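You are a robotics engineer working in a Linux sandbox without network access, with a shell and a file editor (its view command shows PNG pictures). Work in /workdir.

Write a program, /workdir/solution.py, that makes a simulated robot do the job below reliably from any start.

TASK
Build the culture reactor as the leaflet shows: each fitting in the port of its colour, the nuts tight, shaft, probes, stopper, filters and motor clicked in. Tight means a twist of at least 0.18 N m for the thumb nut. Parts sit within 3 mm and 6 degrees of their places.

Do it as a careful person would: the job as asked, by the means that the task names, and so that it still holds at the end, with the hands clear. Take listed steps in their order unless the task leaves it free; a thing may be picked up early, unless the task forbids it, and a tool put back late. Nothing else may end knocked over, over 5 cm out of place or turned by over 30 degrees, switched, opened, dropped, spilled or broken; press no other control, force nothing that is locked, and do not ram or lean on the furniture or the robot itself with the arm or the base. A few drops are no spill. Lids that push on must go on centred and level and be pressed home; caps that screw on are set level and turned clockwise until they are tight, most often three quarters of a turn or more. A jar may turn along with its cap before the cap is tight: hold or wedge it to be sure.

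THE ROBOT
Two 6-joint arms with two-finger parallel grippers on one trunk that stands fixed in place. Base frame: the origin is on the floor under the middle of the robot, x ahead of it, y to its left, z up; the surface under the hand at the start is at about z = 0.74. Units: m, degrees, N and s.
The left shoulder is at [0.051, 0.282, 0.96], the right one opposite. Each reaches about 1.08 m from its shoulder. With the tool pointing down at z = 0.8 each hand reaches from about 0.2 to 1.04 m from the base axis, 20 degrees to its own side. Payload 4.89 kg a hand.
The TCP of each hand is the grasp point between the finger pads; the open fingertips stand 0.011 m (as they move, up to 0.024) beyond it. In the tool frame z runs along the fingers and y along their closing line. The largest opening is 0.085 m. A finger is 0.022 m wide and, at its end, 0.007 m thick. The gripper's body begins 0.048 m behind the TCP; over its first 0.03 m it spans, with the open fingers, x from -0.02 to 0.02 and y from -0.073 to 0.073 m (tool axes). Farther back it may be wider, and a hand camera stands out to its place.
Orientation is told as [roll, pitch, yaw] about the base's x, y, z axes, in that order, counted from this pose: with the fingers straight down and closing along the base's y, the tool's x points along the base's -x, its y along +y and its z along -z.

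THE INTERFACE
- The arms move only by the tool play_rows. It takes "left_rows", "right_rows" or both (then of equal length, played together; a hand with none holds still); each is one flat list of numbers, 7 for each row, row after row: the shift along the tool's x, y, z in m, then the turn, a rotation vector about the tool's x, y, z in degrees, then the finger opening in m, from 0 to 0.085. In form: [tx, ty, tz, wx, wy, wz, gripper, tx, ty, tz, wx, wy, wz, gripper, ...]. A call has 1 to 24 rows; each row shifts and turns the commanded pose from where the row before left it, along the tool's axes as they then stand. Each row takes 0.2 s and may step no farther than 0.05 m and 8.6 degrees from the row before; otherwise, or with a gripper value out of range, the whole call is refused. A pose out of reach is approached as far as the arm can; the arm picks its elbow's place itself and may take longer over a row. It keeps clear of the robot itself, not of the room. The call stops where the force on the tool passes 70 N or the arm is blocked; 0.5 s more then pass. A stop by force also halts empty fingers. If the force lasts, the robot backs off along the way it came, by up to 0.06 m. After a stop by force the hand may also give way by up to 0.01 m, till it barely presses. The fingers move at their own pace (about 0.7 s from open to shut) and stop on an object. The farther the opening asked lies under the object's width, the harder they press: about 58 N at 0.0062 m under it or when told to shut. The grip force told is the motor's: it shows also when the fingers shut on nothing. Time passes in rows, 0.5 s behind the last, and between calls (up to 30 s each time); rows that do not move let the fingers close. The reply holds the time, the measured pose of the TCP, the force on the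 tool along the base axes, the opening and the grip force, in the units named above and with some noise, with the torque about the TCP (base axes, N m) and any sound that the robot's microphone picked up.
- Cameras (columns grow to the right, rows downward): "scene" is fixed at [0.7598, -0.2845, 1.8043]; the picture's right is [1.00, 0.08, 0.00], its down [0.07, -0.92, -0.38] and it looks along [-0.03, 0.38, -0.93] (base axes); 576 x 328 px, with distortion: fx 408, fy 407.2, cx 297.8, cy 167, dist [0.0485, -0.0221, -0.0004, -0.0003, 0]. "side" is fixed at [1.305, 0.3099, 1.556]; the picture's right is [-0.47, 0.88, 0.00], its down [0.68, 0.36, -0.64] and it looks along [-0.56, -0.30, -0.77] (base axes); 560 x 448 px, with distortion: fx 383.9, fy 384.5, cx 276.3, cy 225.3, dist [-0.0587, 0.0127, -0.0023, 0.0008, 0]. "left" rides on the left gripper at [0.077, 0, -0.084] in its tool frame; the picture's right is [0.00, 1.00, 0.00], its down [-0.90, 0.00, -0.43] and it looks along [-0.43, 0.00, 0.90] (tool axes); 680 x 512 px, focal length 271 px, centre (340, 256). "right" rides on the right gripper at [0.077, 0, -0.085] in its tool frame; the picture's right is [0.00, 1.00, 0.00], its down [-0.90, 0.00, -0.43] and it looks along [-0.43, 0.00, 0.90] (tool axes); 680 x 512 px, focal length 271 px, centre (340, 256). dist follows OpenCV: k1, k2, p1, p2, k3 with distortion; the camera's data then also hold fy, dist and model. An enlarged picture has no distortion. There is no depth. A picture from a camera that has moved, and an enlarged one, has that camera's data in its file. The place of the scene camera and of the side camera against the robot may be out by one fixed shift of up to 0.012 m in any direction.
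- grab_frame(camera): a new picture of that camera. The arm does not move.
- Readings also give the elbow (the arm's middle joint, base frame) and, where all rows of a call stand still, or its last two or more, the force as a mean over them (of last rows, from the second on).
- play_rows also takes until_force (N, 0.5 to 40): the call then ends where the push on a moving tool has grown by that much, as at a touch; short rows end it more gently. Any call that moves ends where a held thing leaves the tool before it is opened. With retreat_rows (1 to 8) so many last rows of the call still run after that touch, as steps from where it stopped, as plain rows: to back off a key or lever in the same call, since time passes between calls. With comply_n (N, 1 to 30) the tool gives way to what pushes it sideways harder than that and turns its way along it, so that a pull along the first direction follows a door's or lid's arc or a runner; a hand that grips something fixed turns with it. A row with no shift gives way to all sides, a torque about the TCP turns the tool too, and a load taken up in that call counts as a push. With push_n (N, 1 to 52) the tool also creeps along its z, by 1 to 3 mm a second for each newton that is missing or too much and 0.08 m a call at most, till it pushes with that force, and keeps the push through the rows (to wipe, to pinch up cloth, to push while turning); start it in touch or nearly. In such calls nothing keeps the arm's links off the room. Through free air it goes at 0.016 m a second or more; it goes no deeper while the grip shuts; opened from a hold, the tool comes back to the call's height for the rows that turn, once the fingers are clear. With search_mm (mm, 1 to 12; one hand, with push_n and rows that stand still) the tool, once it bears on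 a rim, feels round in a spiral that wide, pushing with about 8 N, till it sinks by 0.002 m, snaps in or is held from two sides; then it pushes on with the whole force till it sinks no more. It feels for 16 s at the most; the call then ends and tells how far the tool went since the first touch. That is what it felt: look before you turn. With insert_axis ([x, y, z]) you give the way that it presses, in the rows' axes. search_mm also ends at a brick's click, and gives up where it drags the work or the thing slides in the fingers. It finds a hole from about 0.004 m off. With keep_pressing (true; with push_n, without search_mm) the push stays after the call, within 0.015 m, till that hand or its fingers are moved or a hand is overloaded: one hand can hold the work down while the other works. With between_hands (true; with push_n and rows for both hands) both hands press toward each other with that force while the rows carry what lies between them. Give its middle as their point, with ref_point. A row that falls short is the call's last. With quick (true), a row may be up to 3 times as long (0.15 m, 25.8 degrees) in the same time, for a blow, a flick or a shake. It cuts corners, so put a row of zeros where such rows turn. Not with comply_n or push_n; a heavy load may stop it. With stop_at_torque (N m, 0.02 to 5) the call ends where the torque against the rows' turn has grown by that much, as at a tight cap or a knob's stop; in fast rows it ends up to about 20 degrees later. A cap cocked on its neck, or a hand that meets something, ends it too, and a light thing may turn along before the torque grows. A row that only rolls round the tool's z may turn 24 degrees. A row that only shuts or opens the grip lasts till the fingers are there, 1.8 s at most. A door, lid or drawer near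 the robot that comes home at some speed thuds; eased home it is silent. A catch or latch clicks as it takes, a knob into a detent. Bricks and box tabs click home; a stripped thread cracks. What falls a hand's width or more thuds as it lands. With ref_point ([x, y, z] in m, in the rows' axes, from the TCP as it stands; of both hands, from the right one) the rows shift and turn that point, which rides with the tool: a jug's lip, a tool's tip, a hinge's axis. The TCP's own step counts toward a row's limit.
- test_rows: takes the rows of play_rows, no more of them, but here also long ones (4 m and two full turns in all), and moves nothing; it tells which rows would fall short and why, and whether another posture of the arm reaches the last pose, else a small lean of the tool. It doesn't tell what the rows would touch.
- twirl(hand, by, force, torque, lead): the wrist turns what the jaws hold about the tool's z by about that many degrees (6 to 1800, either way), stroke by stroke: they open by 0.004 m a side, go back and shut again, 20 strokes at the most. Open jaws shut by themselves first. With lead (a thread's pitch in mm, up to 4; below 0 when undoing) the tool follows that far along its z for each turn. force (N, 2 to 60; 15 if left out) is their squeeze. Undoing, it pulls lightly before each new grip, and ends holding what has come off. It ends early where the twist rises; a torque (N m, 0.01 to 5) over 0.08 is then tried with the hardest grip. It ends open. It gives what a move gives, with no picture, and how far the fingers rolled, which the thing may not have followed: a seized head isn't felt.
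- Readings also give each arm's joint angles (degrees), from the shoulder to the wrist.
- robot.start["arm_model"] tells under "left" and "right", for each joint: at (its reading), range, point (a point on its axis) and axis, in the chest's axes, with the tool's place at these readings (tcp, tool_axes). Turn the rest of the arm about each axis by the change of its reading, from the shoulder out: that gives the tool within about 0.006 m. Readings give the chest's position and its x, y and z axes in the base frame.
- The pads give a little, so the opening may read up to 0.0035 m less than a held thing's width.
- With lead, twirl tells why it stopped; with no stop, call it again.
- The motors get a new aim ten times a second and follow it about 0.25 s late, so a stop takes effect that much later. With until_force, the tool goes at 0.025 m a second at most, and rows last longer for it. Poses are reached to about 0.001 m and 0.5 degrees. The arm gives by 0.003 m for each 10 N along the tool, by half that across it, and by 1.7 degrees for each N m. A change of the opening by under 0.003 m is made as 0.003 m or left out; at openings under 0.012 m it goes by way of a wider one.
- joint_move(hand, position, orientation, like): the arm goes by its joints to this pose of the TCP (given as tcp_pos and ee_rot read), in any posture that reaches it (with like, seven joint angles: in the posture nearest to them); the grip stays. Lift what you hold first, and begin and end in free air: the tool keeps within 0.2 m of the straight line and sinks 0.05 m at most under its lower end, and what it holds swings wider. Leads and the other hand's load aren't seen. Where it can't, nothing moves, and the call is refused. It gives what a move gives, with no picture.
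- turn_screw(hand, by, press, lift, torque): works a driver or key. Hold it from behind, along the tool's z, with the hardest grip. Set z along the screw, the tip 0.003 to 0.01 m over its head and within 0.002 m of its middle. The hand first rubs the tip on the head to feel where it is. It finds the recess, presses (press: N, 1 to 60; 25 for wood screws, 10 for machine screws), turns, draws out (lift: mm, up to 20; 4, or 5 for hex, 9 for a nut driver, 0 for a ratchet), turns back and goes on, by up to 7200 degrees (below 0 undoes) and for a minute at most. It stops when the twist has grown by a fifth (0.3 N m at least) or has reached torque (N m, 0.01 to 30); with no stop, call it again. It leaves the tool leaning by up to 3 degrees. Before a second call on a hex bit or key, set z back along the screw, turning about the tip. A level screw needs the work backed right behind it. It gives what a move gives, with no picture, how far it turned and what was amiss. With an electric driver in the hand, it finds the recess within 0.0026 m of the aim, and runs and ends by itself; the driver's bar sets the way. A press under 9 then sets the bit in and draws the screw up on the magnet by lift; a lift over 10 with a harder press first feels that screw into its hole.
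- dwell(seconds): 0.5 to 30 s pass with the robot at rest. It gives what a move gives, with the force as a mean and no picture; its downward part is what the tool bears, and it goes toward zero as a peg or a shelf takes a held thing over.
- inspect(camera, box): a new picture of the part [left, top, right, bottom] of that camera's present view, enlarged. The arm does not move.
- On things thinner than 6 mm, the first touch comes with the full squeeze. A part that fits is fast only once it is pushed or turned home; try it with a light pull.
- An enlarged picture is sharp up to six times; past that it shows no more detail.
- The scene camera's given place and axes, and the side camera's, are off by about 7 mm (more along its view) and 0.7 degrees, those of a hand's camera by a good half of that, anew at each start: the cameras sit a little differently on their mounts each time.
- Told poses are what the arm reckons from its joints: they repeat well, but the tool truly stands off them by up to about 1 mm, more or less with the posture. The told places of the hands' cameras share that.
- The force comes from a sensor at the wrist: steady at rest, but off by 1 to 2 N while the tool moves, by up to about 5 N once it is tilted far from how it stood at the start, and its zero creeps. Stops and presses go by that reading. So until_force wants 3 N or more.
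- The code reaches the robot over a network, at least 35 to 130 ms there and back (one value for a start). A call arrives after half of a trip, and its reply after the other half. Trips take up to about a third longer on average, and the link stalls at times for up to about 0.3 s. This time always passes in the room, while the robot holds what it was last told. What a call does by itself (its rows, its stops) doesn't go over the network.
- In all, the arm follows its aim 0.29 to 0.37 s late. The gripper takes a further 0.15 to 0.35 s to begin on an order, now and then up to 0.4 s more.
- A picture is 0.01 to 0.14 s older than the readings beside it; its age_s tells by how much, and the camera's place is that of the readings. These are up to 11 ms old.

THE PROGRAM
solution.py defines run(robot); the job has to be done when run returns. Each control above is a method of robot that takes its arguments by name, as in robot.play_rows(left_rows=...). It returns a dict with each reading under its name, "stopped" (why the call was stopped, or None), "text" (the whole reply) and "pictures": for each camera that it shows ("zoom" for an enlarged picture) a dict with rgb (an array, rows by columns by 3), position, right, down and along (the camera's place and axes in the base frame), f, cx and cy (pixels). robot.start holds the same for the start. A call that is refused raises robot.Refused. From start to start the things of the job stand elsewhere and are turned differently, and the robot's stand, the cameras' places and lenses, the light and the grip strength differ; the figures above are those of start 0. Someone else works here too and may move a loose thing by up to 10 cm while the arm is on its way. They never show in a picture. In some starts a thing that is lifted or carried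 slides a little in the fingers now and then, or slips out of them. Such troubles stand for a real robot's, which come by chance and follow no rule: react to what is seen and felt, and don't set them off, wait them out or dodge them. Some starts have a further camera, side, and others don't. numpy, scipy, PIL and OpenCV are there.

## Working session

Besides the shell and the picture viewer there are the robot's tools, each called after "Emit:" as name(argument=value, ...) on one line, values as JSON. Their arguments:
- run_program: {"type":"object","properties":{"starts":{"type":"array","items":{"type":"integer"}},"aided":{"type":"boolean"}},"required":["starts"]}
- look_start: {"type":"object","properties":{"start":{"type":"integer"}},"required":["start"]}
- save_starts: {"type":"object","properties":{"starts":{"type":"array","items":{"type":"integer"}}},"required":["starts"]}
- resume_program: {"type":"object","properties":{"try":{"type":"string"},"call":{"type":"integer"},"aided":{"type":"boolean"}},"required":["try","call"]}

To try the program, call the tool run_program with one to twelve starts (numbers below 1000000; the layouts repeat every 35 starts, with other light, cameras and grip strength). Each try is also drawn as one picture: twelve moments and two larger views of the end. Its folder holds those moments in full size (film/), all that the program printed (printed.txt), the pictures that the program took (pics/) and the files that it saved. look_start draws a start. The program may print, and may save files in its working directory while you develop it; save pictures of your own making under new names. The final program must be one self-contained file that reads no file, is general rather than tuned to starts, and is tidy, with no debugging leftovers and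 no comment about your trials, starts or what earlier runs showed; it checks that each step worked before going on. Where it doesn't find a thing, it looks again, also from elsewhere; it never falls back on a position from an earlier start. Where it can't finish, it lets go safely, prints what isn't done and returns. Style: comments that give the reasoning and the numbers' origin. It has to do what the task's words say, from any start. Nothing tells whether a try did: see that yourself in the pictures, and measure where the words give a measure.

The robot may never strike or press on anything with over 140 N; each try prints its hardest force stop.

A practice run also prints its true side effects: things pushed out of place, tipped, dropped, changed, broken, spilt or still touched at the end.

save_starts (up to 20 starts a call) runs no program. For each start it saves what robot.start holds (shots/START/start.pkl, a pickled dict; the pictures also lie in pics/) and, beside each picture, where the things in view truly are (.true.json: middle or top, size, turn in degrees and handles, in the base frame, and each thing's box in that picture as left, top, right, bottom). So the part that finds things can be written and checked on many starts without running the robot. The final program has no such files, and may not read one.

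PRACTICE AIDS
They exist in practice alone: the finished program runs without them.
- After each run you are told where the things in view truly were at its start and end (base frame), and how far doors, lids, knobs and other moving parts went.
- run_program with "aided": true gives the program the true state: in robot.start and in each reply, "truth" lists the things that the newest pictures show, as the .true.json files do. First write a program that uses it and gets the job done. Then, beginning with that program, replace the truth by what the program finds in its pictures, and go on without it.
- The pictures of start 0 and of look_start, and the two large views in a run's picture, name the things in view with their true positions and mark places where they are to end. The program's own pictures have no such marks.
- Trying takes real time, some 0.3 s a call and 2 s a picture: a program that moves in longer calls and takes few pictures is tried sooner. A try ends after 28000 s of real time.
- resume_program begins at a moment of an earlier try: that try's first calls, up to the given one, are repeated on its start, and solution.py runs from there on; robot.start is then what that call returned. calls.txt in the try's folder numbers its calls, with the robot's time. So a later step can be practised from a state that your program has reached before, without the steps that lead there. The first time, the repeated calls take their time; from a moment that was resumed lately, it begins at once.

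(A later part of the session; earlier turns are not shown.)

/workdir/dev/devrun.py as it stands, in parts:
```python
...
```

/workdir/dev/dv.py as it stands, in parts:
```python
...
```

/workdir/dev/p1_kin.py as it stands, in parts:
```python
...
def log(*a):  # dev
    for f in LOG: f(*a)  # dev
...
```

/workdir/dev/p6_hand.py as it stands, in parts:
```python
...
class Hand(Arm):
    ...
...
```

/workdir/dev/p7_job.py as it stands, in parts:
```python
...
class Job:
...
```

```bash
        thing.T, thing.carrier = seat.T @ spin, seat.host
        self.rise(0.045)

    def clicked(self):
        return 'snap' in self.heard or 'click' in self.heard

    def press(self, thing):
        """Presses on the part's top with shut fingertips, harder each time, till it clicks. Push fits take up
        to 45 N by the task's description."""
        grasp = pose((0, 0, thing.kind.length + tip_length(0)), FINGERS_DOWN)
        frame = self.stance(spins(thing.T, ALL_ROUND), grasp, 0, 0.02, thing)
        if frame is None:
            raise Trouble(f'the top of the {thing.name} cannot be reached')
        top = frame @ grasp
        self.go(raised(top, 0.02), grip=0)
        self.steer(raised(top, 8 * MM))
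        self.steer(raised(top, -3 * MM), until_force=5)
        log('  touch', dm(top, self.at), self.force, self.heard)  # dev
        for newtons in (20, 35, 50):
            if not self.clicked():
                self.push(newtons)
                log('  press', newtons, dm(top, self.at), self.force, self.heard)  # dev
        self.aim = self.at
        self.move([raised(top, 0.03)], step=0.01)
        self.move(grip=thing.kind.width + RELEASE, still=1)

    def confirm(self, thing, seat):
        """Makes sure by a picture, if need be by a second one from the side, that the part sits in its seat."""
        top, radius = apply(thing.T, (0, 0, thing.kind.length - 8 * MM)), max(0.025, 1.2 * thing.shape.box[1, 0])
        others = self.world.apart_from(thing)
        shifts = np.arange(-2 * MM, seat.depth + 2 * MM, 0.5 * MM)[:, None] * UP
        poses, views = spins(thing.T, range(0, thing.kind.period % 360 or 1, 10)), [self.look(top, radius)]
        for second in (False, True):
            if second:
                views.append(self.peer(thing, top, radius, 0.16, bearing(-self.aim[:3, 0]) + 90, slant=30))
            seen = thing.moved(best_poses(thing, poses, views, others, shifts, 0.6 * MM)[0])
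            refine({seen: freedom(0.5 * MM, 1 * MM, 2, 0.5)}, views, others, FINE)
            there, high = agreement(seen, views, others)[0][0] > PRESENT, seen.T[2, 3] - seat.T[2, 3]
            log('confirm', thing.name, mm(seen.T[:3, 3] - seat.T[:3, 3]), 'agree %.2f' % agreement(seen, views, others)[0][0], (seen, views[-1]))  # dev
            if there and high < 2.5 * MM:
                return
        if there:
            thing.T, thing.carrier = seen.T, None
            raise Trouble(f'the {thing.name} sits {high / MM:.0f} mm too high')
        thing.lost = True
        raise Trouble(f'the {thing.name} is not in its seat')

    # ---- the nuts and the base

    def tighten(self, nut):
        """Screws the nut down in strokes of the wrist, with the tool's axis on the stud."""
        grasp = pose((0, 0, 7 * MM + tip_length(nut.kind.width)), FINGERS_DOWN)
        opening = nut.kind.width + 8 * MM
        start = nut.T @ grasp
        roll = math.degrees(self.linkage.joints(start)[0][0, 5])
        sweep = spins(start, roll + np.arange(-156, 157, 12))  # clockwise, from one end of the joint to the other
        clear = self.linkage.joints(sweep)[1] & (self.room(sweep, opening, [nut, nut.carrier]) > TIGHT)
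        runs = [list(run) for free, run in itertools.groupby(range(len(sweep)), lambda k: clear[k]) if free]
        sweep = sweep[max(runs, key=len, default=[])]
        if len(sweep) < 5:
            raise Trouble('there is no room to turn the thumb nut')
        self.go(raised(sweep[0], 0.025), grip=opening)
        if any(self.steer(raised(sweep[0], height), until_force=7) for height in (12 * MM, 0)):
            self.rise(0.04)
            raise Trouble('the fingers met something on their way to the thumb nut')
        stroke = 12 * (len(sweep) - 1)
        sweep = spins(self.aim, range(0, stroke + 1, 12))
        for _ in range(math.ceil(9 * 360 / stroke)):  # the thread is 6 turns long
            self.move(grip=0, still=1)
            stopped = self.play(sweep[1:], degrees=23.9, stop_at_torque=0.1)
            log('  stroke', stroke, mm(self.opening), dm(nut.T @ grasp, self.at)[0], self.force, self.torque, stopped and 'STOP')  # dev
            if stopped:
                break
            self.move(grip=opening, still=1)
            self.move(sweep[-2::-1], degrees=23.9)
        # The last part of a turn is made slowly, to nearly twice the 0.18 N m that counts as tight.
        reply = self.read(self.robot.twirl(hand=self.side, by=90, force=40, torque=0.33))
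        log('  twirl', self.torque, reply['stopped'])  # dev
        self.aim, self.grip = self.at, opening
        self.move(still=1)
        self.rise(0.04)
        if 'torque' not in (reply['stopped'] or ''):
            raise Trouble('the thumb nut did not get tight')

    def drag(self, base, shift):
        """Slides the base over the bench by its vessel's wall, at its leading side so that it does not swing round."""
        wall, opening = (VESSEL_OUTSIDE + VESSEL_INSIDE) / 2 * MM, 22 * MM
        grips = [(frame, pose((wall, 0, VESSEL_TOP * MM), hand_axes(yaw))) for frame in spins(base.T, ALL_ROUND) for yaw in (90, -90)]
        for frame, grasp in sorted(grips, key=lambda grip: -grip[0][:3, 0] @ shift):
            ends = (frame, None), (shifted(frame, shift), base)
            if all(self.stance(end[None], grasp, opening, 0.04, ignore) is not None for end, ignore in ends):
                break
        else:
            raise Trouble('the base cannot be gripped')
        self.go(raised(frame @ grasp, 0.04), grip=opening)
        if any(self.steer(raised(frame @ grasp, height), until_force=7) for height in (0.026, 0)):
            self.rise(0.04)
            self.miss(base, 'the fingers met something on their way to the base')
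        self.move(grip=0, still=2)
        before = self.at[:3, 3]
        self.play([shifted(self.aim, shift)], step=0.005, until_force=35)  # it slides at about 13 N
        log('drag', mm(shift), mm(self.at[:3, 3] - before), mm(self.opening), self.force)  # dev
        self.world.move(base, shifted(base.T, (self.at[:3, 3] - before) * (1, 1, 0)))
        self.aim = self.at
        self.move(grip=opening, still=3)
        self.rise(0.04)
'''
s=s.replace("FINE = (1.2","HOVER = 30 * MM  # how high over its seat's mouth a part waits while it is looked at\nFINE = (1.2")
open(H,'w').write(s)
E
cat > p7_job.py <<'E'
from p6_hand import *


# ---------------------------------------------------------------- the whole job

# Points of the bench that the left hand looks at, with its yaw and lean; the right hand's are mirrored.
SURVEY = ((0.62, 0.38, 0, -8), (0.98, 0.36, 0, 14), (0.92, 0.10, -30, 14), (0.68, 0.08, -90, -8),
          (0.42, 0.08, -150, -8), (0.40, 0.30, -150, -8))
NEAR = 0.805  # from this distance to the base's middle, the arm works all three studs with the fingers down
ATTEMPTS = 7
CLICKS = ('stirrer shaft', 'blanking stopper', 'temperature probe', 'oxygen probe', 'acidity probe', 'filter', 'motor')
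FITTINGS = {'blanking stopper': ('black', 14), 'temperature probe': ('yellow', 60), 'oxygen probe': ('blue', 70),
            'acidity probe': ('red', 70), 'vent condenser': ('orange', 40), 'air pipe': ('green', 75)}  # port, stem

# The leaflet's steps: the part, what it goes on, and its Seat. The lower rings are let go early,
# where the palm is still clear of the shaft's top, and slide down the rest.
STEPS = [('stirrer shaft', 'base', (0, 0, BEARING_FLOOR), 18, 0),
         ('steel impeller', 'stirrer shaft', (0, 0, 18), 103, 26),
         ('spacer sleeve', 'stirrer shaft', (0, 0, 37), 84, 14),
         ('plastic impeller', 'stirrer shaft', (0, 0, 57), 64, 0),
         ('head plate', 'base', (0, 0, VESSEL_TOP), 38, 0),
         *[('thumb nut', 'base', (*round_about(STUD_CIRCLE, a), VESSEL_TOP + PLATE_TOP), 16, 6) for a in STUD_ANGLES],
         ('drive coupling', 'stirrer shaft', (0, 0, 107), 14, 0),
         *[(name, 'head plate', (*round_about(PORT_CIRCLE, PORTS[port]), COLLAR_TOP - stem), stem, 0)
           for name, (port, stem) in FITTINGS.items()],
         ('filter', 'vent condenser', (0, 0, 77), 9, 0),
         ('filter', 'air pipe', (0, 0, 112), 9, 0),
         ('motor', 'head plate', (0, 0, PLATE_TOP), 36, 0)]


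class Job:
    def __init__(self, robot):
        self.robot, self.world = robot, World()
        self.hands = [Hand(robot, side, self.world) for side in ('left', 'right')]
        self.base, self.builder = self.world.one('base'), None
        self.ready = False  # whether the base is within reach and measured
        self.surveys, self.fitted = 0, []

    def use(self, hand):
        """Only one hand is over the bench at a time."""
        for other in self.hands:
            if other is not hand:
                other.park()
        return hand

    def on_bench(self):
        """The small parts that lie about."""
        return [t for t in self.world.things if t.kind and not t.carrier and t.name not in BIG
                and not any(hand.held is t for hand in self.hands)]

    # ---- finding things

    def survey(self):
        """Pictures of the whole bench from 0.48 m above it, each time from somewhat different places."""
        views, aside = [], 0.06 * heading(135 * self.surveys) * (self.surveys > 0)
        self.surveys += 1
        for hand in sorted(self.hands, key=lambda hand: hand is (self.builder or self.hands[0])):
            for x, y, yaw, lean in SURVEY:
                point = aside + (x, y * hand.sign, TABLE)
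                T = viewpoint(point, yaw * hand.sign, lean, 8, 0.48 / math.cos(math.radians(lean + 8)))
                if hand.linkage.reaches(T):
                    self.use(hand).go(T, grip=OPEN)
                    hand.move(still=1)
                    views.append(hand.picture([140, 0, 540, 301]))  # the part that is clear of the fingers
        return views

    def find_lost(self):
        for again in range(3):
            if not any(thing.lost for thing in self.world.things):
                break
            self.ready &= not self.base.lost
            if again:  # one part may have been taken for another
                for thing in self.on_bench():
                    thing.lost = True
            views = self.survey()
            find_big_things(views, self.world)
            find_small_parts(views, self.world, usual=self.surveys == 1)
            log('survey', [(t.name[:5], mm(t.middle[:2])) for t in self.world.things[1:] if t.name in BIG], 'LOST' * any(t.lost for t in self.world.things), [t.name for t in self.world.things if t.lost], views)  # dev

    def take_stock(self):
        for hand in self.hands:
            hand.rise(CRUISE + 0.01 - hand.aim[2, 3])
        self.find_lost()
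        rack = self.world.one('rack')
        self.builder = min(self.hands, key=lambda hand: max(flat_distance(self.base.middle, hand.linkage.foot),
                                                            flat_distance(rack.middle, hand.linkage.foot) - 0.06))

    def measure_base(self, yaws):
        """Measures the base; from several sides, also how the camera sits on its mount."""
        hand, (seen, others) = self.use(self.builder), self.world.whole(self.base)
        top = apply(seen.T, (0, 0, VESSEL_TOP * MM))
        outward = bearing(top - hand.linkage.foot)
        views = [hand.peer(self.base, top, 0.1, distance, outward + yaw, slant)
                 for yaw, (distance, slant) in zip(yaws, itertools.cycle([(0.19, 25), (0.28, 10)]))]
        seen.T = best_poses(seen, spins(seen.T, range(-12, 13, 2)), views, others, shift_grid(0.015, 1.5 * MM), 1.5 * MM)[0]
        if agreement(seen, views, others, tolerance=1.5 * MM)[0][0] < PRESENT:
            hand.miss(self.base, 'the base is not where it was')
        arms = [hand] if len(views) > 2 else []
        refine({seen: freedom(3 * MM, yaw=2)}, views, others, (2 * MM, *FINE, 0.3 * MM), arms)
        log('base', mm(seen.T[:3, 3]), '%.2f' % bearing(seen.T[:, 0]), dm(self.base.T, seen.T), 'agree %.2f %.2f' % (agreement(seen, views, others)[0][0], agreement(seen, views, others, tolerance=1.5 * MM)[0][0]), dm(np.eye(4), hand.camera_fix), *[(seen, v) for v in views])  # dev
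        hand.calibrated |= bool(arms)
        self.world.move(self.base, seen.T)

    # ---- making room

    def free_spots(self, thing, ignore=()):
        """Places on the bench within reach of the building arm, the roomiest first."""
        foot, radius = self.builder.linkage.foot, thing.shape.ball[1]
        grid = np.mgrid[0.3:1:0.015, -0.5:0.6:0.015].reshape(2, -1).T
        bench = self.world.bench.astype(np.float32)
        grid = grid[[0.4 < flat_distance(p, foot) < 0.89 and cv2.pointPolygonTest(bench, p, True) > radius + 0.01 for p in grid]]
        skins = [apply(t.T, t.shape.skin[::3])[:, :2] for t in self.world.apart_from(thing, *ignore)]
        room = KDTree(np.concatenate(skins)).query(grid)[0] - radius
        merit = np.minimum(room, 0.09) - 0.05 * np.linalg.norm(grid - self.base.middle[:2], axis=1)
        spots = []
        for k in np.argsort(-merit):
            if room[k] > 0.006 and all(flat_distance(grid[k], spot) > 0.05 for spot in spots):
                spots.append(grid[k])
        return spots[:16]

    def relocation(self, thing, suits, spots, stand):
        """A hand, a grasp and a seat on one of the spots that suits; with `stand`, the part ends on its end."""
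        kind = thing.kind
        rest = np.eye(4) if stand or upright(thing) else min(kind.rests, key=lambda T: abs(T[2, 2]))
        takes = {}
        for hand in self.hands:  # with the fingers as nearly straight down as may be
            takes[hand] = sorted(hand.takes(thing), key=lambda grasp: (thing.T @ grasp)[2, 2])[:None if stand else 6]
        for spot, hand in itertools.product(spots, sorted(self.hands, key=lambda hand: hand is not self.builder)):
            frames = np.array([standing(*spot, yaw=yaw) @ rest for yaw in ALL_ROUND])
            tried = set()
            for grasp in takes[hand]:
                for frame in hand.stances(frames, grasp, kind.width + RELEASE, HOVER, thing):
                    way = round(bearing(frame[:3, 1]) / 20) if kind.keyed or rest[2, 2] < 0.5 else 0
                    if way not in tried and suits(frame):
                        return hand, grasp, Seat(None, frame)
                    tried.add(way)
        return None

    def relocate(self, thing, suits, spots=None, stand=False):
        """Sets the part down on a free spot in a pose that suits, if there is a way to."""
        view = None
        for _ in range(3):  # the plan is made again once the hand that is to take the part has measured it
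            found = self.relocation(thing, suits, spots or self.free_spots(thing), stand)
            if not found:
                return False
            hand, grasp, seat = found
            if view and view.arm is hand:
                break
            view = self.use(hand).examine(thing)
        log('relocate', thing.name, hand.side, mm(seat.T[:2, 3]), 'lean %.0f' % angle(-grasp[:3, 2], UP))  # dev
        hand.pick(thing, grasp, view)
        hand.release(seat, hand.place(seat))
        return True

    def put_down(self, hand):
        """Puts the held part back in the rack or on a free spot, in any way that its grasp allows."""
        thing = hand.held
        seats = [Seat(self.world.one('rack'), rack_place(thing.name), RACK_TOP - RACK_FLOOR)] if thing.name in RACK else []
        seats += [Seat(None, standing(*spot, yaw=yaw) @ rest)
                  for rest in thing.kind.rests for spot in self.free_spots(thing) for yaw in range(0, 360, 45)]
        seat = next((seat for seat in seats if hand.puts(thing, inverse(hand.hold), seat) is not None), None)
        if seat is None:
            raise Trouble(f'there is nowhere to put the {thing.name} down')
        log('put down', thing.name, mm(seat.T[:3, 3]))  # dev
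        self.use(hand).release(seat, hand.place(seat))

    def clear_away(self, things, points):
        """Moves the things to where they are well away from all the points."""
        tree = KDTree(points[:, :2])
        for thing in things:
            if not self.relocate(thing, lambda T: tree.query(apply(T, thing.shape.skin)[:, :2])[0].min() > 0.04):
                raise Trouble(f'the {thing.name} cannot be moved out of the way')

    def make_room(self, thing, suits):
        """Clears the spot with the fewest small parts on it, of those to which the part could then be moved."""
        small = [t for t in self.on_bench() if t is not thing]
        everything, radius = self.world.things, thing.shape.ball[1]

        def blockers(spot):
            return [t for t in small if flat_distance(t.middle, spot) < radius + t.shape.ball[1] + 0.01]
        for spot in sorted(self.free_spots(thing, small), key=lambda spot: len(blockers(spot))):
            self.world.things = self.world.apart_from(*blockers(spot))
            found = self.relocation(thing, suits, [spot], False)
            self.world.things = everything
            if found:
                self.clear_away(blockers(spot), shift_grid(radius, 0.01) + (*spot, 0))
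                return self.relocate(thing, suits, [spot])
        return False

    def could(self, thing, seat, steepest):
        """A test of whether the building hand could take the part to the seat from a given pose."""
        def test(T):
            before, thing.T = thing.T, T
            grasp = self.builder.plan(thing, seat, steepest)
            thing.T = before
            return grasp is not None
        return test

    def draw_base_near(self):
        """Finds the shortest slide that brings the base within reach, clears its way and slides it."""
        base, foot, options = self.base, self.builder.linkage.foot, []
        if flat_distance(base.middle, foot) < NEAR + 0.012 or self.world.one('head plate').carrier:
            return
        things = [t for t in self.world.apart_from(base) if not t.carrier]
        skins = [apply(inverse(base.T), apply(t.T, t.shape.skin[::3]))[:, :2] for t in things]
        for shift in shift_grid(0.22, 0.01):
            if NEAR - 0.04 < flat_distance(base.middle + shift, foot) < NEAR:
                way = np.linspace(0.2, 1, 5)[:, None, None] * (shift @ base.T[:3, :3])[:2]
                blockers = [t for t, skin in zip(things, skins) if within(skin - way, base.shape.box[:, :2], 0.012).any()]
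                if all(t.kind for t in blockers):
                    options.append((np.linalg.norm(shift) + 0.05 * len(blockers), shift, blockers))
        if not options:
            raise Trouble('there is no room to bring the base within reach')
        _, shift, blockers = min(options, key=lambda option: option[0])
        log('draw', mm(shift), [t.name for t in blockers])  # dev
        self.clear_away(blockers, np.concatenate([apply(base.T, base.shape.skin) + k * shift for k in (0.5, 1)]))
        self.measure_base([0])
        self.builder.drag(base, shift)

    # ---- building

    def fetch(self, thing, seat):
        """Gets the part into the building hand, in a grasp that serves for the seat."""
        hand = self.builder
        direct = self.could(thing, seat, thing.kind.lean)
        for _ in range(4):
            if direct(thing.T):
                view = self.use(hand).examine(thing)
                grasp = hand.plan(thing, seat, thing.kind.lean)
                if grasp is not None:
                    log('pick', thing.name, 'lean %.0f' % angle(-grasp[:3, 2], UP), mm(grasp[:3, 3]))  # dev
                    return hand.pick(thing, grasp, view)
            if upright(thing) or thing.kind.lean:
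                moved = self.relocate(thing, direct) or self.make_room(thing, direct)
            else:  # it has to be stood on its end, and may have to be turned round for that first
                stand = Seat(None, standing(*self.free_spots(thing)[0]))
                moved = self.relocate(thing, direct, stand=True) or self.relocate(thing, self.could(thing, stand, 60))
            if not moved:
                break
        raise Trouble(f'there is no way to bring the {thing.name} to its place')

    def fit_in(self, thing, seat):
        """Takes the step up from wherever it stands: the part loose, in the hand, or in its seat."""
        hand = self.builder
        if thing.carrier is not seat.host:
            if hand.held is not thing:
                self.fetch(thing, seat)
            spin = self.use(hand).place(seat)
            if thing.name in CLICKS and not hand.clicked() and angle(hand.aim[:3, 2], -UP) < 8:
                hand.push(28)  # with much more it would slide in the fingers
                log('  push', hand.force, hand.heard)  # dev
            hand.release(seat, spin)
        if thing.name in CLICKS and not hand.clicked():
            self.use(hand).press(thing)
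        if thing.name == 'thumb nut':
            self.use(hand).tighten(thing)
        self.use(hand).confirm(thing, seat)
        if thing.name in CLICKS and not hand.clicked():
            raise Trouble(f'the {thing.name} did not click')
        self.fitted.append(thing)

    def choose(self, name):
        """The part of that name to go on with: one already under way, else the nearest."""
        parts = [t for t in self.world.named(name) if t not in self.fitted and not t.lost]
        if not parts:
            raise Trouble(f'the {name} cannot be found')
        return min(parts, key=lambda t: (t is not self.builder.held, t not in self.world.laden(self.base),
                                         flat_distance(t.middle, self.builder.linkage.foot)))

    def step(self, name, host, at, depth, short):
        seat = Seat(self.world.one(host), pose(np.array(at) * MM), depth, short)
        for attempt in range(ATTEMPTS):
            try:
                if attempt:
                    self.find_lost()
                for hand in self.hands:  # a part in the hand gets one more try as it is held
                    if hand.held and (hand is not self.builder or hand.held.name != name or attempt % 2 == 0):
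                        self.put_down(hand)
                if not self.ready or attempt == 3:
                    self.draw_base_near()
                    self.measure_base([0, 80, 150, -150, -80])
                    self.ready = True
                return self.fit_in(self.choose(name), seat)
            except (Trouble, self.robot.Refused) as trouble:
                print(f'{name}, attempt {attempt + 1}: {trouble}')
                log('TROUBLE', trouble)  # dev
        raise Trouble(f'the {name} could not be fitted')

    def stages(self):
        return [self.take_stock, *[functools.partial(self.step, *step) for step in STEPS]]
E
cat > devrun.py <<'E'
"""dev wrapper: log to file, overlays, checkpoints"""
import faulthandler, os, pickle, sys, time, traceback, glob, resource
import p1_kin
from p7_job import *
from dv import overlay, pack
cv2.setNumThreads(1); np.set_printoptions(precision=2, suppress=True)
class Counted:
    truth = []
    def __init__(s, robot, n=0): s.r, s.n, s.start, s.Refused, s.t = robot, n, robot.start, robot.Refused, robot.start.get('t', 0)
    def __getattr__(s, name):
        f = getattr(s.r, name)
        def call(**k):
            s.n += 1; r = f(**k); s.t = r.get('t', s.t); s.truth = r.get('truth') or s.truth
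            h = [l for l in r.get('text', '').split('\n') if 'heard' in l]
            if h: p1_kin.log('    ', *h)
            return r
        return call
def fresh(job):
    for t in job.world.things:
        if t.name in KINDS: t.kind = KINDS[t.name]; t.shape = t.kind.shape
        if t.name == 'base': t.shape = base_shape()
def main(robot, limit=4000, resume=None, last=99, after=None):
    faulthandler.dump_traceback_later(limit, exit=True)
    tag = os.path.basename(os.getcwd()); d = '/workdir/log/%s' % tag; os.makedirs(d, exist_ok=True); f = open(d + '/log.txt', 'w'); R = Counted(robot); count = [0]
    def write(*a):
        out = []
        for x in a:
            if isinstance(x, tuple) and len(x) == 2 and isinstance(x[1], View):
                count[0] += 1; out.append('#%d' % count[0])
                c = [t for t in R.truth if t['name'].endswith(x[0].name)]
                if c and x is a[-1]:
                    part = job.world.one(x[0].name); mid = apply(x[0].T, part.shape.ball[0])
                    t = min(c, key=lambda t: np.linalg.norm(t['centre'] - mid)); out.append('true-seen %s tilt %s' % (mm(t['centre'] - mid), t['tilt']))
                im = overlay(x[1], [x[0]], [t for t in job.world.things if t.name != x[0].name]); cv2.imwrite('%s/%03d.jpg' % (d, count[0]), im, [1, 85])
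                pickle.dump((a[0], x[0].name, x[0].T, pack(x[1]), state(), R.truth), open('%s/v%03d.pkl' % (d, count[0]), 'wb'))
            elif isinstance(x, list) and x and isinstance(x[0], View):
                pickle.dump(([pack(v) for v in x], state()), open('%s/sv%d.pkl' % (d, job.surveys), 'wb'))
            else: out.append(str(x))
        print('%d/%.0fs' % (R.n, R.t), *out, file=f, flush=True)
    def state(): return [(t.name, t.T, t.lost, t.carrier and job.world.things.index(t.carrier)) for t in job.world.things]
    def attach(r):
        job.robot = r
        for h in job.hands: h.robot = r
    p1_kin.LOG[:] = [write]; first = 0
    if resume:
        job, first, R.n = pickle.load(open('/workdir/log/%s.pkl' % resume, 'rb')); fresh(job); attach(R)
    else: job = Job(R)
    try:
        for k, stage in list(enumerate(job.stages()))[first:last + 1]:
            write('== stage', k, getattr(stage, 'args', [''])[0], 'cpu %.0f' % time.process_time()); stage()
            attach(None); pickle.dump((job, k + 1, R.n), open('%s/%d.pkl' % (d, k + 1), 'wb')); attach(R)
        if after: after(job, R)
        if last == 99: job.builder.park(); write('DONE')
    except Exception: write(traceback.format_exc()[-900:])
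    write('end cpu %.0f mem %d' % (time.process_time(), resource.getrusage(0).ru_maxrss / 1024))
E
python - <<'E'
from sub import sub
sub('dv.py',"s.opening = .085; s.at = np.eye(4)","s.opening = .085; s.at = np.eye(4); s.calibrated = False")
open('/workdir/dev/dv.py','a').write('''def pack(v): return dict(side=v.arm.side, told=v.told, f=v.f, centre=v.centre, jpg=cv2.imencode('.jpg', v.rgb, [1, 96])[1], at=v.hand.T, opening=v.arm.opening if v.hand.shape is hand_shape(round(v.arm.opening / MM)) else .085, fix=v.arm.camera_fix)
def restore(state):
    w = World()
    for t, (n, T, lost, c) in zip(w.things, state): t.T, t.lost, t.carrier = T, lost, None if c is None else w.things[c]
    return w
def replay(tag, k):
    what, name, T, l, state, tr = pickle.load(open('/workdir/log/%s/v%03d.pkl' % (tag, k), 'rb')); a = FA(l['side']); a.camera_fix = l['fix']
    return name, T, mkview(l, a), restore(state), tr
''')
E
cat > t7.py <<'E'
"""offline planning check on a saved survey: which parts can go in directly, which need relocation"""
import os; os.environ['OMP_NUM_THREADS'] = os.environ['OPENBLAS_NUM_THREADS'] = '1'
from dv import *
from p7_job import *
import p1_kin, builtins, io, contextlib
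from fake import Fake
cv2.setNumThreads(1)
def stock(s):
    job = Job(Fake(s)); w = job.world
    try: state, w.bench = pickle.load(open('/workdir/data/s_%d.pkl' % s, 'rb'))
    except FileNotFoundError:
        V, arms = load(s); find_big_things(V, w); find_small_parts(V, w, True)
        state = [(t.name, t.T, t.lost, t.carrier and w.things.index(t.carrier)) for t in w.things]; pickle.dump((state, w.bench), open('/workdir/data/s_%d.pkl' % s, 'wb'))
    for t, (n, T, lost, c) in zip(w.things, state): t.T, t.lost, t.carrier = T, lost, None if c is None else w.things[c]
    return job
class Blank:
    def __init__(s, arm): s.arm = arm
def dry(job):
    H = Hand
    H.picture = lambda s, box: Blank(s); H.fit = lambda s, *a: 1; H.study_hold = lambda s: None; H.sight = lambda s, seat: None; H.confirm = lambda s, *a: None; H.clicked = lambda s: s.heard == 'x'
    def mb(s, yaws):
        h, b = s.use(s.builder), s.base; top = b.T[:3, 3] + .11 * UP
        for k, y in enumerate(yaws): h.peer(b, top, .1, (.19, .28)[k % 2], bearing(top - h.linkage.foot) + y, (25, 10)[k % 2])
    Job.measure_base = mb; Job.find_lost = lambda s: None
    pick, press = H.pick, H.press
    def pk(s, t, g, v): s.robot.width = t.kind.width; return pick(s, t, g, v)
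    def pr(s, t): press(s, t); s.heard = 'x'
    if not hasattr(H, 'patched'): H.pick = pk; H.press = pr; H.patched = 1
    with contextlib.redirect_stdout(io.StringIO()):
        for st in job.stages(): st()
        job.builder.park()
if __name__ == '__main__':
    import p7_job; p7_job.ATTEMPTS = 2
    for s in map(int, sys.argv[1:]):
        job = stock(s); out = [t.name + ' LOST' for t in job.world.things if t.lost]; t0 = time.process_time()
        p1_kin.LOG[:] = [lambda *a: out.append(' '.join(map(str, (a[1][:5], a[2][5:]) if a[0] == 'pick' else ('MOVE', a[1][:5], a[2][0], a[4][5:]) if a[0] == 'relocate' else a))) if a[0] in ('relocate', 'draw', 'TROUBLE') or a[0] == 'pick' and a[2] != 'lean 0' else None]
        try: dry(job)
        except Trouble as e: out.append('FAIL ' + str(e))
        print(s, job.builder.side, 'cpu %.0f rows %d' % (time.process_time() - t0, job.builder.robot.n), ' | '.join(out), flush=True)
E
(python t7.py 9 1 4 & python t7.py 13 22 26; wait)
```

```text
13 left cpu 23 rows 2677 head  38 | MOVE thumb l 12 | MOVE blank l 90 | blank 45 | filte 30 | filte 30 | TROUBLE there is no way to bring the motor to its place | TROUBLE there is no way to bring the motor to its place | FAIL the motor could not be fitted
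9 left cpu 31 rows 2886 MOVE steel l 12 | head  30 | MOVE blank l 90 | blank 52 | MOVE filte l 90 | filte 30 | MOVE motor l 60
1 left cpu 28 rows 2992 draw [-110.0, 90.0, 0.0] ['thumb nut', 'motor'] | MOVE thumb l 0 | MOVE motor l 90 | stirr 12 | head  38 | blank 45 | oxyge 12 | air p 12 | filte 30 | MOVE filte l 90 | filte 30 | MOVE motor l 60
22 right cpu 39 rows 3160 MOVE plast r 22 | MOVE head  r 22 | MOVE thumb l 22 | blank 52 | filte 38 | MOVE filte r 105 | filte 45 | MOVE motor r 90 | MOVE motor r 60
26 left cpu 30 rows 3073 draw [-50.0, 90.0, 0.0] ['blanking stopper'] | MOVE blank l 90 | stirr 12 | head  12 | MOVE thumb l 12 | blank 45 | oxyge 22 | acidi 12 | vent  12 | air p 12 | filte 30 | filte 45 | MOVE motor l 60
4 left cpu 35 rows 3313 draw [-80.0, 70.0, 0.0] ['thumb nut'] | MOVE thumb l 0 | stirr 12 | MOVE plast r 22 | MOVE head  l 45 | MOVE thumb l 12 | MOVE drive r 12 | blank 30 | oxyge 12 | air p 12 | filte 30 | filte 38 | MOVE motor l 60
```

```bash
cd /workdir
cat > solution.py <<'E'
import sys; sys.path.insert(0, '/workdir/dev')
import devrun
def run(robot): devrun.main(robot, 4000)
E
cat > dev/rep.sh <<'E'
#!/bin/bash
# short report of the tries with this number
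for d in /workdir/log/$1*; do echo "--- $(basename $d): $(grep '== stage' $d/log.txt | tail -1 | cut -c1-50) | $(tail -1 $d/log.txt)"; grep -E "TROUBLE|SEARCH|LOST|put down|Error|DONE|heard: [^s]|^p4_arm" $d/log.txt | cut -c1-${2:-150}; done
E
chmod +x dev/rep.sh
```

```text
(no output)
```

Emit:
run_program(starts=[26,9,7,22,0,3], aided=true)

```text
start 26: the program ran to its end; ended at 1604 s after 891 calls; force stops 0; side effects: bio motor is still touched; picture: runs/018_start26/film.png
truly, at the start (base frame, m): reactor base middle [0.876, 0.104, 0.806], turned -38.0 degrees; steel impeller middle [0.649, 0.251, 0.75], turned -67.0 degrees; spacer sleeve middle [0.514, 0.029, 0.75], turned 106.0 degrees; plastic impeller middle [0.699, 0.116, 0.75], turned -26.0 degrees; drive coupling middle [0.728, -0.158, 0.749], turned -143.0 degrees; head plate middle [1.017, 0.301, 0.752], turned -179.0 degrees; air pipe middle [0.823, -0.109, 0.804], turned -132.0 degrees; vent condenser middle [0.818, -0.042, 0.787], turned -132.0 degrees; stirrer shaft middle [0.792, -0.143, 0.804], turned -132.0 degrees; thumb nut middle [0.763, 0.382, 0.749], turned -77.0 degrees; thumb nut middle [0.733, 0.268, 0.749], turned -38.0 degrees; thumb nut middle [0.71, 0.336, 0.749], turned 169.0 degrees; acidity probe middle [0.787, -0.077, 0.799], turned -132.0 degrees; oxygen probe middle [0.853, -0.074, 0.799], turned -132.0 degrees; temperature probe middle [0.756, -0.111, 0.794], turned -132.0 degrees; blanking stopper middle [0.756, 0.213, 0.749], turned -167.0 degrees
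truly, at the end (base frame, m): reactor base middle [0.825, 0.194, 0.806], turned -42.0 degrees; steel impeller middle [0.825, 0.194, 0.795], turned -68.0 degrees; spacer sleeve middle [0.826, 0.194, 0.814], turned 122.0 degrees; plastic impeller middle [0.829, 0.193, 0.834], turned -17.0 degrees; drive coupling middle [0.825, 0.194, 0.883], turned -79.0 degrees; head plate middle [0.835, 0.204, 0.862], turned -42.0 degrees; air pipe middle [0.799, 0.218, 0.848], turned 159.0 degrees; vent condenser middle [0.792, 0.182, 0.866], turned 119.0 degrees; stirrer shaft middle [0.825, 0.194, 0.828], turned -100.0 degrees; thumb nut middle [0.842, 0.122, 0.865], turned -115.0 degrees; thumb nut middle [0.752, 0.203, 0.865], turned -60.0 degrees; thumb nut middle [0.875, 0.249, 0.865], turned 133.0 degrees; acidity probe middle [0.853, 0.17, 0.848], turned -153.0 degrees; oxygen probe middle [0.86, 0.205, 0.848], turned -74.0 degrees; temperature probe middle [0.833, 0.229, 0.853], turned -112.0 degrees; blanking stopper middle [0.819, 0.159, 0.866], turned -133.0 degrees
spacer sleeve, attempt 1: the spacer sleeve is not where it was
motor, attempt 1: the motor did not go in
motor, attempt 2: the motor did not go in
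motor, attempt 3: the motor did not go in
motor, attempt 4: the motor did not go in
motor, attempt 5: the motor did not go in
motor, attempt 6: the motor did not go in
motor, attempt 7: the motor did not go in

start 9: the program ran to its end; ended at 1380 s after 812 calls; force stops 0; side effects: none; picture: runs/018_start9/film.png
truly, at the start (base frame, m): reactor base middle [0.723, 0.031, 0.806], turned -96.0 degrees; steel impeller middle [0.88, -0.056, 0.75], turned 124.0 degrees; spacer sleeve middle [0.923, 0.146, 0.75], turned 170.0 degrees; plastic impeller middle [0.729, 0.197, 0.75], turned 74.0 degrees; drive coupling middle [0.464, 0.107, 0.749], turned 46.0 degrees; head plate middle [1.065, 0.13, 0.752], turned -128.0 degrees; air pipe middle [0.517, -0.119, 0.804], turned 156.0 degrees; vent condenser middle [0.579, -0.093, 0.787], turned 156.0 degrees; stirrer shaft middle [0.475, -0.101, 0.804], turned 156.0 degrees; thumb nut middle [0.876, 0.189, 0.749], turned 64.0 degrees; thumb nut middle [0.632, 0.17, 0.749], turned -54.0 degrees; thumb nut middle [0.801, 0.258, 0.749], turned -82.0 degrees; acidity probe middle [0.536, -0.075, 0.799], turned 156.0 degrees; oxygen probe middle [0.559, -0.137, 0.799], turned 156.0 degrees; temperature probe middle [0.494, -0.057, 0.794], turned 156.0 degrees; blanking stopper middle [0.332, 0.08, 0.749], turned 15.0 degrees
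truly, at the end (base frame, m): reactor base middle [0.723, 0.031, 0.806], turned -96.0 degrees; steel impeller middle [0.724, 0.031, 0.795], turned 121.0 degrees; spacer sleeve middle [0.723, 0.031, 0.814], turned 175.0 degrees; plastic impeller middle [0.725, 0.034, 0.834], turned 61.0 degrees; drive coupling middle [0.723, 0.031, 0.883], turned 50.0 degrees; head plate middle [0.737, 0.029, 0.862], turned -96.0 degrees; air pipe middle [0.727, 0.066, 0.848], turned 46.0 degrees; vent condenser middle [0.695, 0.051, 0.866], turned -135.0 degrees; stirrer shaft middle [0.723, 0.031, 0.828], turned 174.0 degrees; thumb nut middle [0.674, -0.025, 0.865], turned 21.0 degrees; thumb nut middle [0.797, 0.023, 0.865], turned -83.0 degrees; thumb nut middle [0.687, 0.096, 0.865], turned -123.0 degrees; acidity probe middle [0.72, -0.005, 0.848], turned 94.0 degrees; oxygen probe middle [0.753, 0.01, 0.848], turned -96.0 degrees; temperature probe middle [0.757, 0.045, 0.853], turned 164.0 degrees; blanking stopper middle [0.691, 0.016, 0.866], turned -113.0 degrees
thumb nut, attempt 1: the thumb nut is not where it was
filter, attempt 1: the air pipe is not where it was
filter, attempt 2: the air pipe is not where it was
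filter, attempt 3: there is no way to bring the filter to its place
filter, attempt 4: there is no way to bring the filter to its place
filter, attempt 5: there is no way to bring the filter to its place
filter, attempt 6: there is no way to bring the filter to its place
filter, attempt 7: there is no way to bring the filter to its place

start 7: the program ran to its end; ended at 1442 s after 829 calls; force stops 0; side effects: none; picture: runs/018_start7/film.png
truly, at the start (base frame, m): reactor base middle [0.818, 0.192, 0.806], turned -133.0 degrees; steel impeller middle [0.993, 0.495, 0.75], turned 62.0 degrees; spacer sleeve middle [0.841, 0.363, 0.75], turned -4.0 degrees; plastic impeller middle [0.713, 0.405, 0.75], turned 87.0 degrees; drive coupling middle [0.53, 0.229, 0.749], turned 12.0 degrees; head plate middle [0.966, 0.319, 0.752], turned -128.0 degrees; air pipe middle [0.721, 0.026, 0.804], turned -128.0 degrees; vent condenser middle [0.712, 0.092, 0.787], turned -128.0 degrees; stirrer shaft middle [0.693, -0.01, 0.804], turned -128.0 degrees; thumb nut middle [0.728, 0.331, 0.749], turned -33.0 degrees; thumb nut middle [0.926, 0.479, 0.749], turned 138.0 degrees; thumb nut middle [0.787, 0.414, 0.749], turned 116.0 degrees; acidity probe middle [0.684, 0.056, 0.799], turned -128.0 degrees; oxygen probe middle [0.75, 0.062, 0.799], turned -128.0 degrees; temperature probe middle [0.655, 0.02, 0.794], turned -128.0 degrees; blanking stopper middle [0.551, 0.171, 0.749], turned 146.0 degrees
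truly, at the end (base frame, m): reactor base middle [0.818, 0.191, 0.806], turned -133.0 degrees; steel impeller middle [0.818, 0.191, 0.795], turned 28.0 degrees; spacer sleeve middle [0.817, 0.192, 0.814], turned -14.0 degrees; plastic impeller middle [0.819, 0.194, 0.834], turned 64.0 degrees; drive coupling middle [0.818, 0.191, 0.883], turned 19.0 degrees; head plate middle [0.828, 0.182, 0.862], turned -133.0 degrees; air pipe middle [0.843, 0.217, 0.848], turned -84.0 degrees; vent condenser middle [0.808, 0.225, 0.866], turned -85.0 degrees; stirrer shaft middle [0.818, 0.191, 0.828], turned -113.0 degrees; thumb nut middle [0.872, 0.141, 0.865], turned -65.0 degrees; thumb nut middle [0.745, 0.176, 0.865], turned 97.0 degrees; thumb nut middle [0.828, 0.265, 0.865], turned 83.0 degrees; acidity probe middle [0.794, 0.165, 0.848], turned 158.0 degrees; oxygen probe middle [0.829, 0.157, 0.848], turned -54.0 degrees; temperature probe middle [0.853, 0.183, 0.853], turned -58.0 degrees; blanking stopper middle [0.783, 0.199, 0.866], turned -171.0 degrees
plastic impeller, attempt 1: the stirrer shaft is not where it was
plastic impeller, attempt 2: the stirrer shaft is not where it was
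motor, attempt 1: the motor slipped out of the fingers
motor, attempt 2: there is no clear way for the hand
motor, attempt 3: there is no clear way for the hand
motor, attempt 4: there is no clear way for the hand
motor, attempt 5: there is no clear way for the hand
motor, attempt 6: there is no clear way for the hand
motor, attempt 7: there is no clear way for the hand

start 22: the program ran to its end; ended at 449 s after 288 calls; force stops 0; side effects: none; picture: runs/018_start22/film.png
truly, at the start (base frame, m): reactor base middle [0.787, -0.085, 0.806], turned -178.0 degrees; steel impeller middle [0.602, -0.231, 0.75], turned 96.0 degrees; spacer sleeve middle [0.557, 0.028, 0.75], turned -114.0 degrees; plastic impeller middle [0.903, 0.101, 0.75], turned -172.0 degrees; drive coupling middle [0.636, 0.105, 0.749], turned -142.0 degrees; head plate middle [1.006, -0.124, 0.752], turned -1.0 degrees; air pipe middle [0.562, -0.156, 0.804], turned 171.0 degrees; vent condenser middle [0.615, -0.116, 0.787], turned 171.0 degrees; stirrer shaft middle [0.517, -0.149, 0.804], turned 171.0 degrees; thumb nut middle [0.741, 0.049, 0.749], turned 164.0 degrees; thumb nut middle [0.723, 0.108, 0.749], turned -49.0 degrees; thumb nut middle [0.975, 0.09, 0.749], turned 176.0 degrees; acidity probe middle [0.57, -0.108, 0.799], turned 171.0 degrees; oxygen probe middle [0.607, -0.163, 0.799], turned 171.0 degrees; temperature probe middle [0.524, -0.101, 0.794], turned 171.0 degrees; blanking stopper middle [0.666, 0.061, 0.749], turned 110.0 degrees
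truly, at the end (base frame, m): reactor base middle [0.787, -0.085, 0.806], turned -178.0 degrees; steel impeller middle [0.787, -0.084, 0.795], turned 125.0 degrees; spacer sleeve middle [0.787, -0.085, 0.814], turned -132.0 degrees; plastic impeller middle [0.784, -0.085, 0.834], turned -180.0 degrees; drive coupling middle [0.636, 0.105, 0.749], turned -142.0 degrees; head plate middle [1.058, -0.102, 0.752], turned -3.0 degrees; air pipe middle [0.562, -0.156, 0.804], turned 171.0 degrees; vent condenser middle [0.615, -0.116, 0.787], turned 171.0 degrees; stirrer shaft middle [0.787, -0.085, 0.828], turned 174.0 degrees; thumb nut middle [0.741, 0.049, 0.749], turned 164.0 degrees; thumb nut middle [0.723, 0.108, 0.749], turned -49.0 degrees; thumb nut middle [0.975, 0.09, 0.749], turned 176.0 degrees; acidity probe middle [0.57, -0.108, 0.799], turned 171.0 degrees; oxygen probe middle [0.607, -0.163, 0.799], turned 171.0 degrees; temperature probe middle [0.524, -0.101, 0.794], turned 171.0 degrees; blanking stopper middle [0.666, 0.061, 0.749], turned 110.0 degrees
steel impeller, attempt 1: the fingers met something on their way to the steel impeller
head plate, attempt 1: the head plate is not where it was
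head plate, attempt 2: there is no way to bring the head plate to its place
head plate, attempt 3: there is no way to bring the head plate to its place
head plate, attempt 4: there is no way to bring the head plate to its place
head plate, attempt 5: there is no way to bring the head plate to its place
head plate, attempt 6: there is no way to bring the head plate to its place
head plate, attempt 7: there is no way to bring the head plate to its place

start 0: the program ran to its end; ended at 1534 s after 846 calls; force stops 0; side effects: bio motor is still touched; picture: runs/018_start0/film.png
truly, at the start (base frame, m): reactor base middle [0.712, 0.087, 0.806], turned -1.0 degrees; steel impeller middle [0.74, -0.07, 0.75], turned -89.0 degrees; spacer sleeve middle [0.83, 0.215, 0.75], turned 26.0 degrees; plastic impeller middle [0.528, 0.193, 0.75], turned 4.0 degrees; drive coupling middle [0.512, -0.107, 0.749], turned 177.0 degrees; head plate middle [1.033, 0.065, 0.752], turned -116.0 degrees; air pipe middle [0.467, -0.042, 0.804], turned -173.0 degrees; vent condenser middle [0.507, 0.011, 0.787], turned -173.0 degrees; stirrer shaft middle [0.422, -0.048, 0.804], turned -173.0 degrees; thumb nut middle [0.648, 0.232, 0.749], turned -79.0 degrees; thumb nut middle [0.911, 0.295, 0.749], turned -115.0 degrees; thumb nut middle [0.744, 0.214, 0.749], turned 106.0 degrees; acidity probe middle [0.461, 0.005, 0.799], turned -173.0 degrees; oxygen probe middle [0.513, -0.036, 0.799], turned -173.0 degrees; temperature probe middle [0.415, -0.001, 0.794], turned -173.0 degrees; blanking stopper middle [0.28, -0.067, 0.749], turned -132.0 degrees
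truly, at the end (base frame, m): reactor base middle [0.712, 0.086, 0.806], turned -1.0 degrees; steel impeller middle [0.712, 0.087, 0.795], turned -84.0 degrees; spacer sleeve middle [0.712, 0.086, 0.814], turned 5.0 degrees; plastic impeller middle [0.715, 0.086, 0.834], turned 3.0 degrees; drive coupling middle [0.712, 0.086, 0.883], turned -154.0 degrees; head plate middle [0.712, 0.099, 0.862], turned -2.0 degrees; air pipe middle [0.676, 0.088, 0.848], turned -133.0 degrees; vent condenser middle [0.693, 0.056, 0.866], turned -58.0 degrees; stirrer shaft middle [0.712, 0.086, 0.828], turned -149.0 degrees; thumb nut middle [0.714, 0.16, 0.865], turned -95.0 degrees; thumb nut middle [0.772, 0.042, 0.865], turned -151.0 degrees; thumb nut middle [0.65, 0.045, 0.865], turned 82.0 degrees; acidity probe middle [0.748, 0.085, 0.848], turned 108.0 degrees; oxygen probe middle [0.731, 0.117, 0.848], turned 179.0 degrees; temperature probe middle [0.695, 0.118, 0.853], turned -110.0 degrees; blanking stopper middle [0.729, 0.054, 0.866], turned -81.0 degrees
filter, attempt 1: the filter is not where it was
motor, attempt 1: the motor did not go in
motor, attempt 2: the motor did not go in
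motor, attempt 3: the motor did not go in
motor, attempt 4: the motor did not go in
motor, attempt 5: the motor did not go in
motor, attempt 6: the motor did not go in
motor, attempt 7: the motor did not go in

start 3: the program ran to its end; ended at 1399 s after 801 calls; force stops 0; side effects: bio motor is still touched; picture: runs/018_start3/film.png
truly, at the start (base frame, m): reactor base middle [0.834, 0.179, 0.806], turned -18.0 degrees; steel impeller middle [0.799, 0.419, 0.75], turned -82.0 degrees; spacer sleeve middle [0.516, 0.079, 0.75], turned 70.0 degrees; plastic impeller middle [0.62, 0.263, 0.75], turned 62.0 degrees; drive coupling middle [0.492, 0.2, 0.749], turned -48.0 degrees; head plate middle [1.046, 0.376, 0.752], turned -41.0 degrees; air pipe middle [0.725, -0.066, 0.804], turned -148.0 degrees; vent condenser middle [0.739, -0.001, 0.787], turned -148.0 degrees; stirrer shaft middle [0.686, -0.09, 0.804], turned -148.0 degrees; thumb nut middle [0.924, 0.467, 0.749], turned -161.0 degrees; thumb nut middle [0.821, 0.546, 0.749], turned -105.0 degrees; thumb nut middle [0.886, 0.349, 0.749], turned -160.0 degrees; acidity probe middle [0.7, -0.025, 0.799], turned -148.0 degrees; oxygen probe middle [0.764, -0.041, 0.799], turned -148.0 degrees; temperature probe middle [0.661, -0.05, 0.794], turned -148.0 degrees; blanking stopper middle [0.869, -0.106, 0.749], turned 47.0 degrees
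truly, at the end (base frame, m): reactor base middle [0.834, 0.179, 0.806], turned -18.0 degrees; steel impeller middle [0.835, 0.179, 0.795], turned -111.0 degrees; spacer sleeve middle [0.835, 0.179, 0.814], turned 74.0 degrees; plastic impeller middle [0.836, 0.182, 0.834], turned 60.0 degrees; drive coupling middle [0.835, 0.179, 0.883], turned -6.0 degrees; head plate middle [0.839, 0.191, 0.862], turned -19.0 degrees; air pipe middle [0.801, 0.191, 0.848], turned -90.0 degrees; vent condenser middle [0.808, 0.155, 0.866], turned -80.0 degrees; stirrer shaft middle [0.835, 0.179, 0.828], turned -129.0 degrees; thumb nut middle [0.879, 0.12, 0.865], turned 152.0 degrees; thumb nut middle [0.858, 0.249, 0.865], turned -143.0 degrees; thumb nut middle [0.764, 0.158, 0.865], turned 167.0 degrees; acidity probe middle [0.869, 0.167, 0.848], turned 170.0 degrees; oxygen probe middle [0.862, 0.203, 0.848], turned -19.0 degrees; temperature probe middle [0.828, 0.214, 0.853], turned -127.0 degrees; blanking stopper middle [0.842, 0.144, 0.866], turned -122.0 degrees
motor, attempt 1: the motor did not go in
motor, attempt 2: the motor did not go in
motor, attempt 3: the motor did not go in
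motor, attempt 4: the motor did not go in
motor, attempt 5: the motor did not go in
motor, attempt 6: the motor did not go in
motor, attempt 7: the motor did not go in
```

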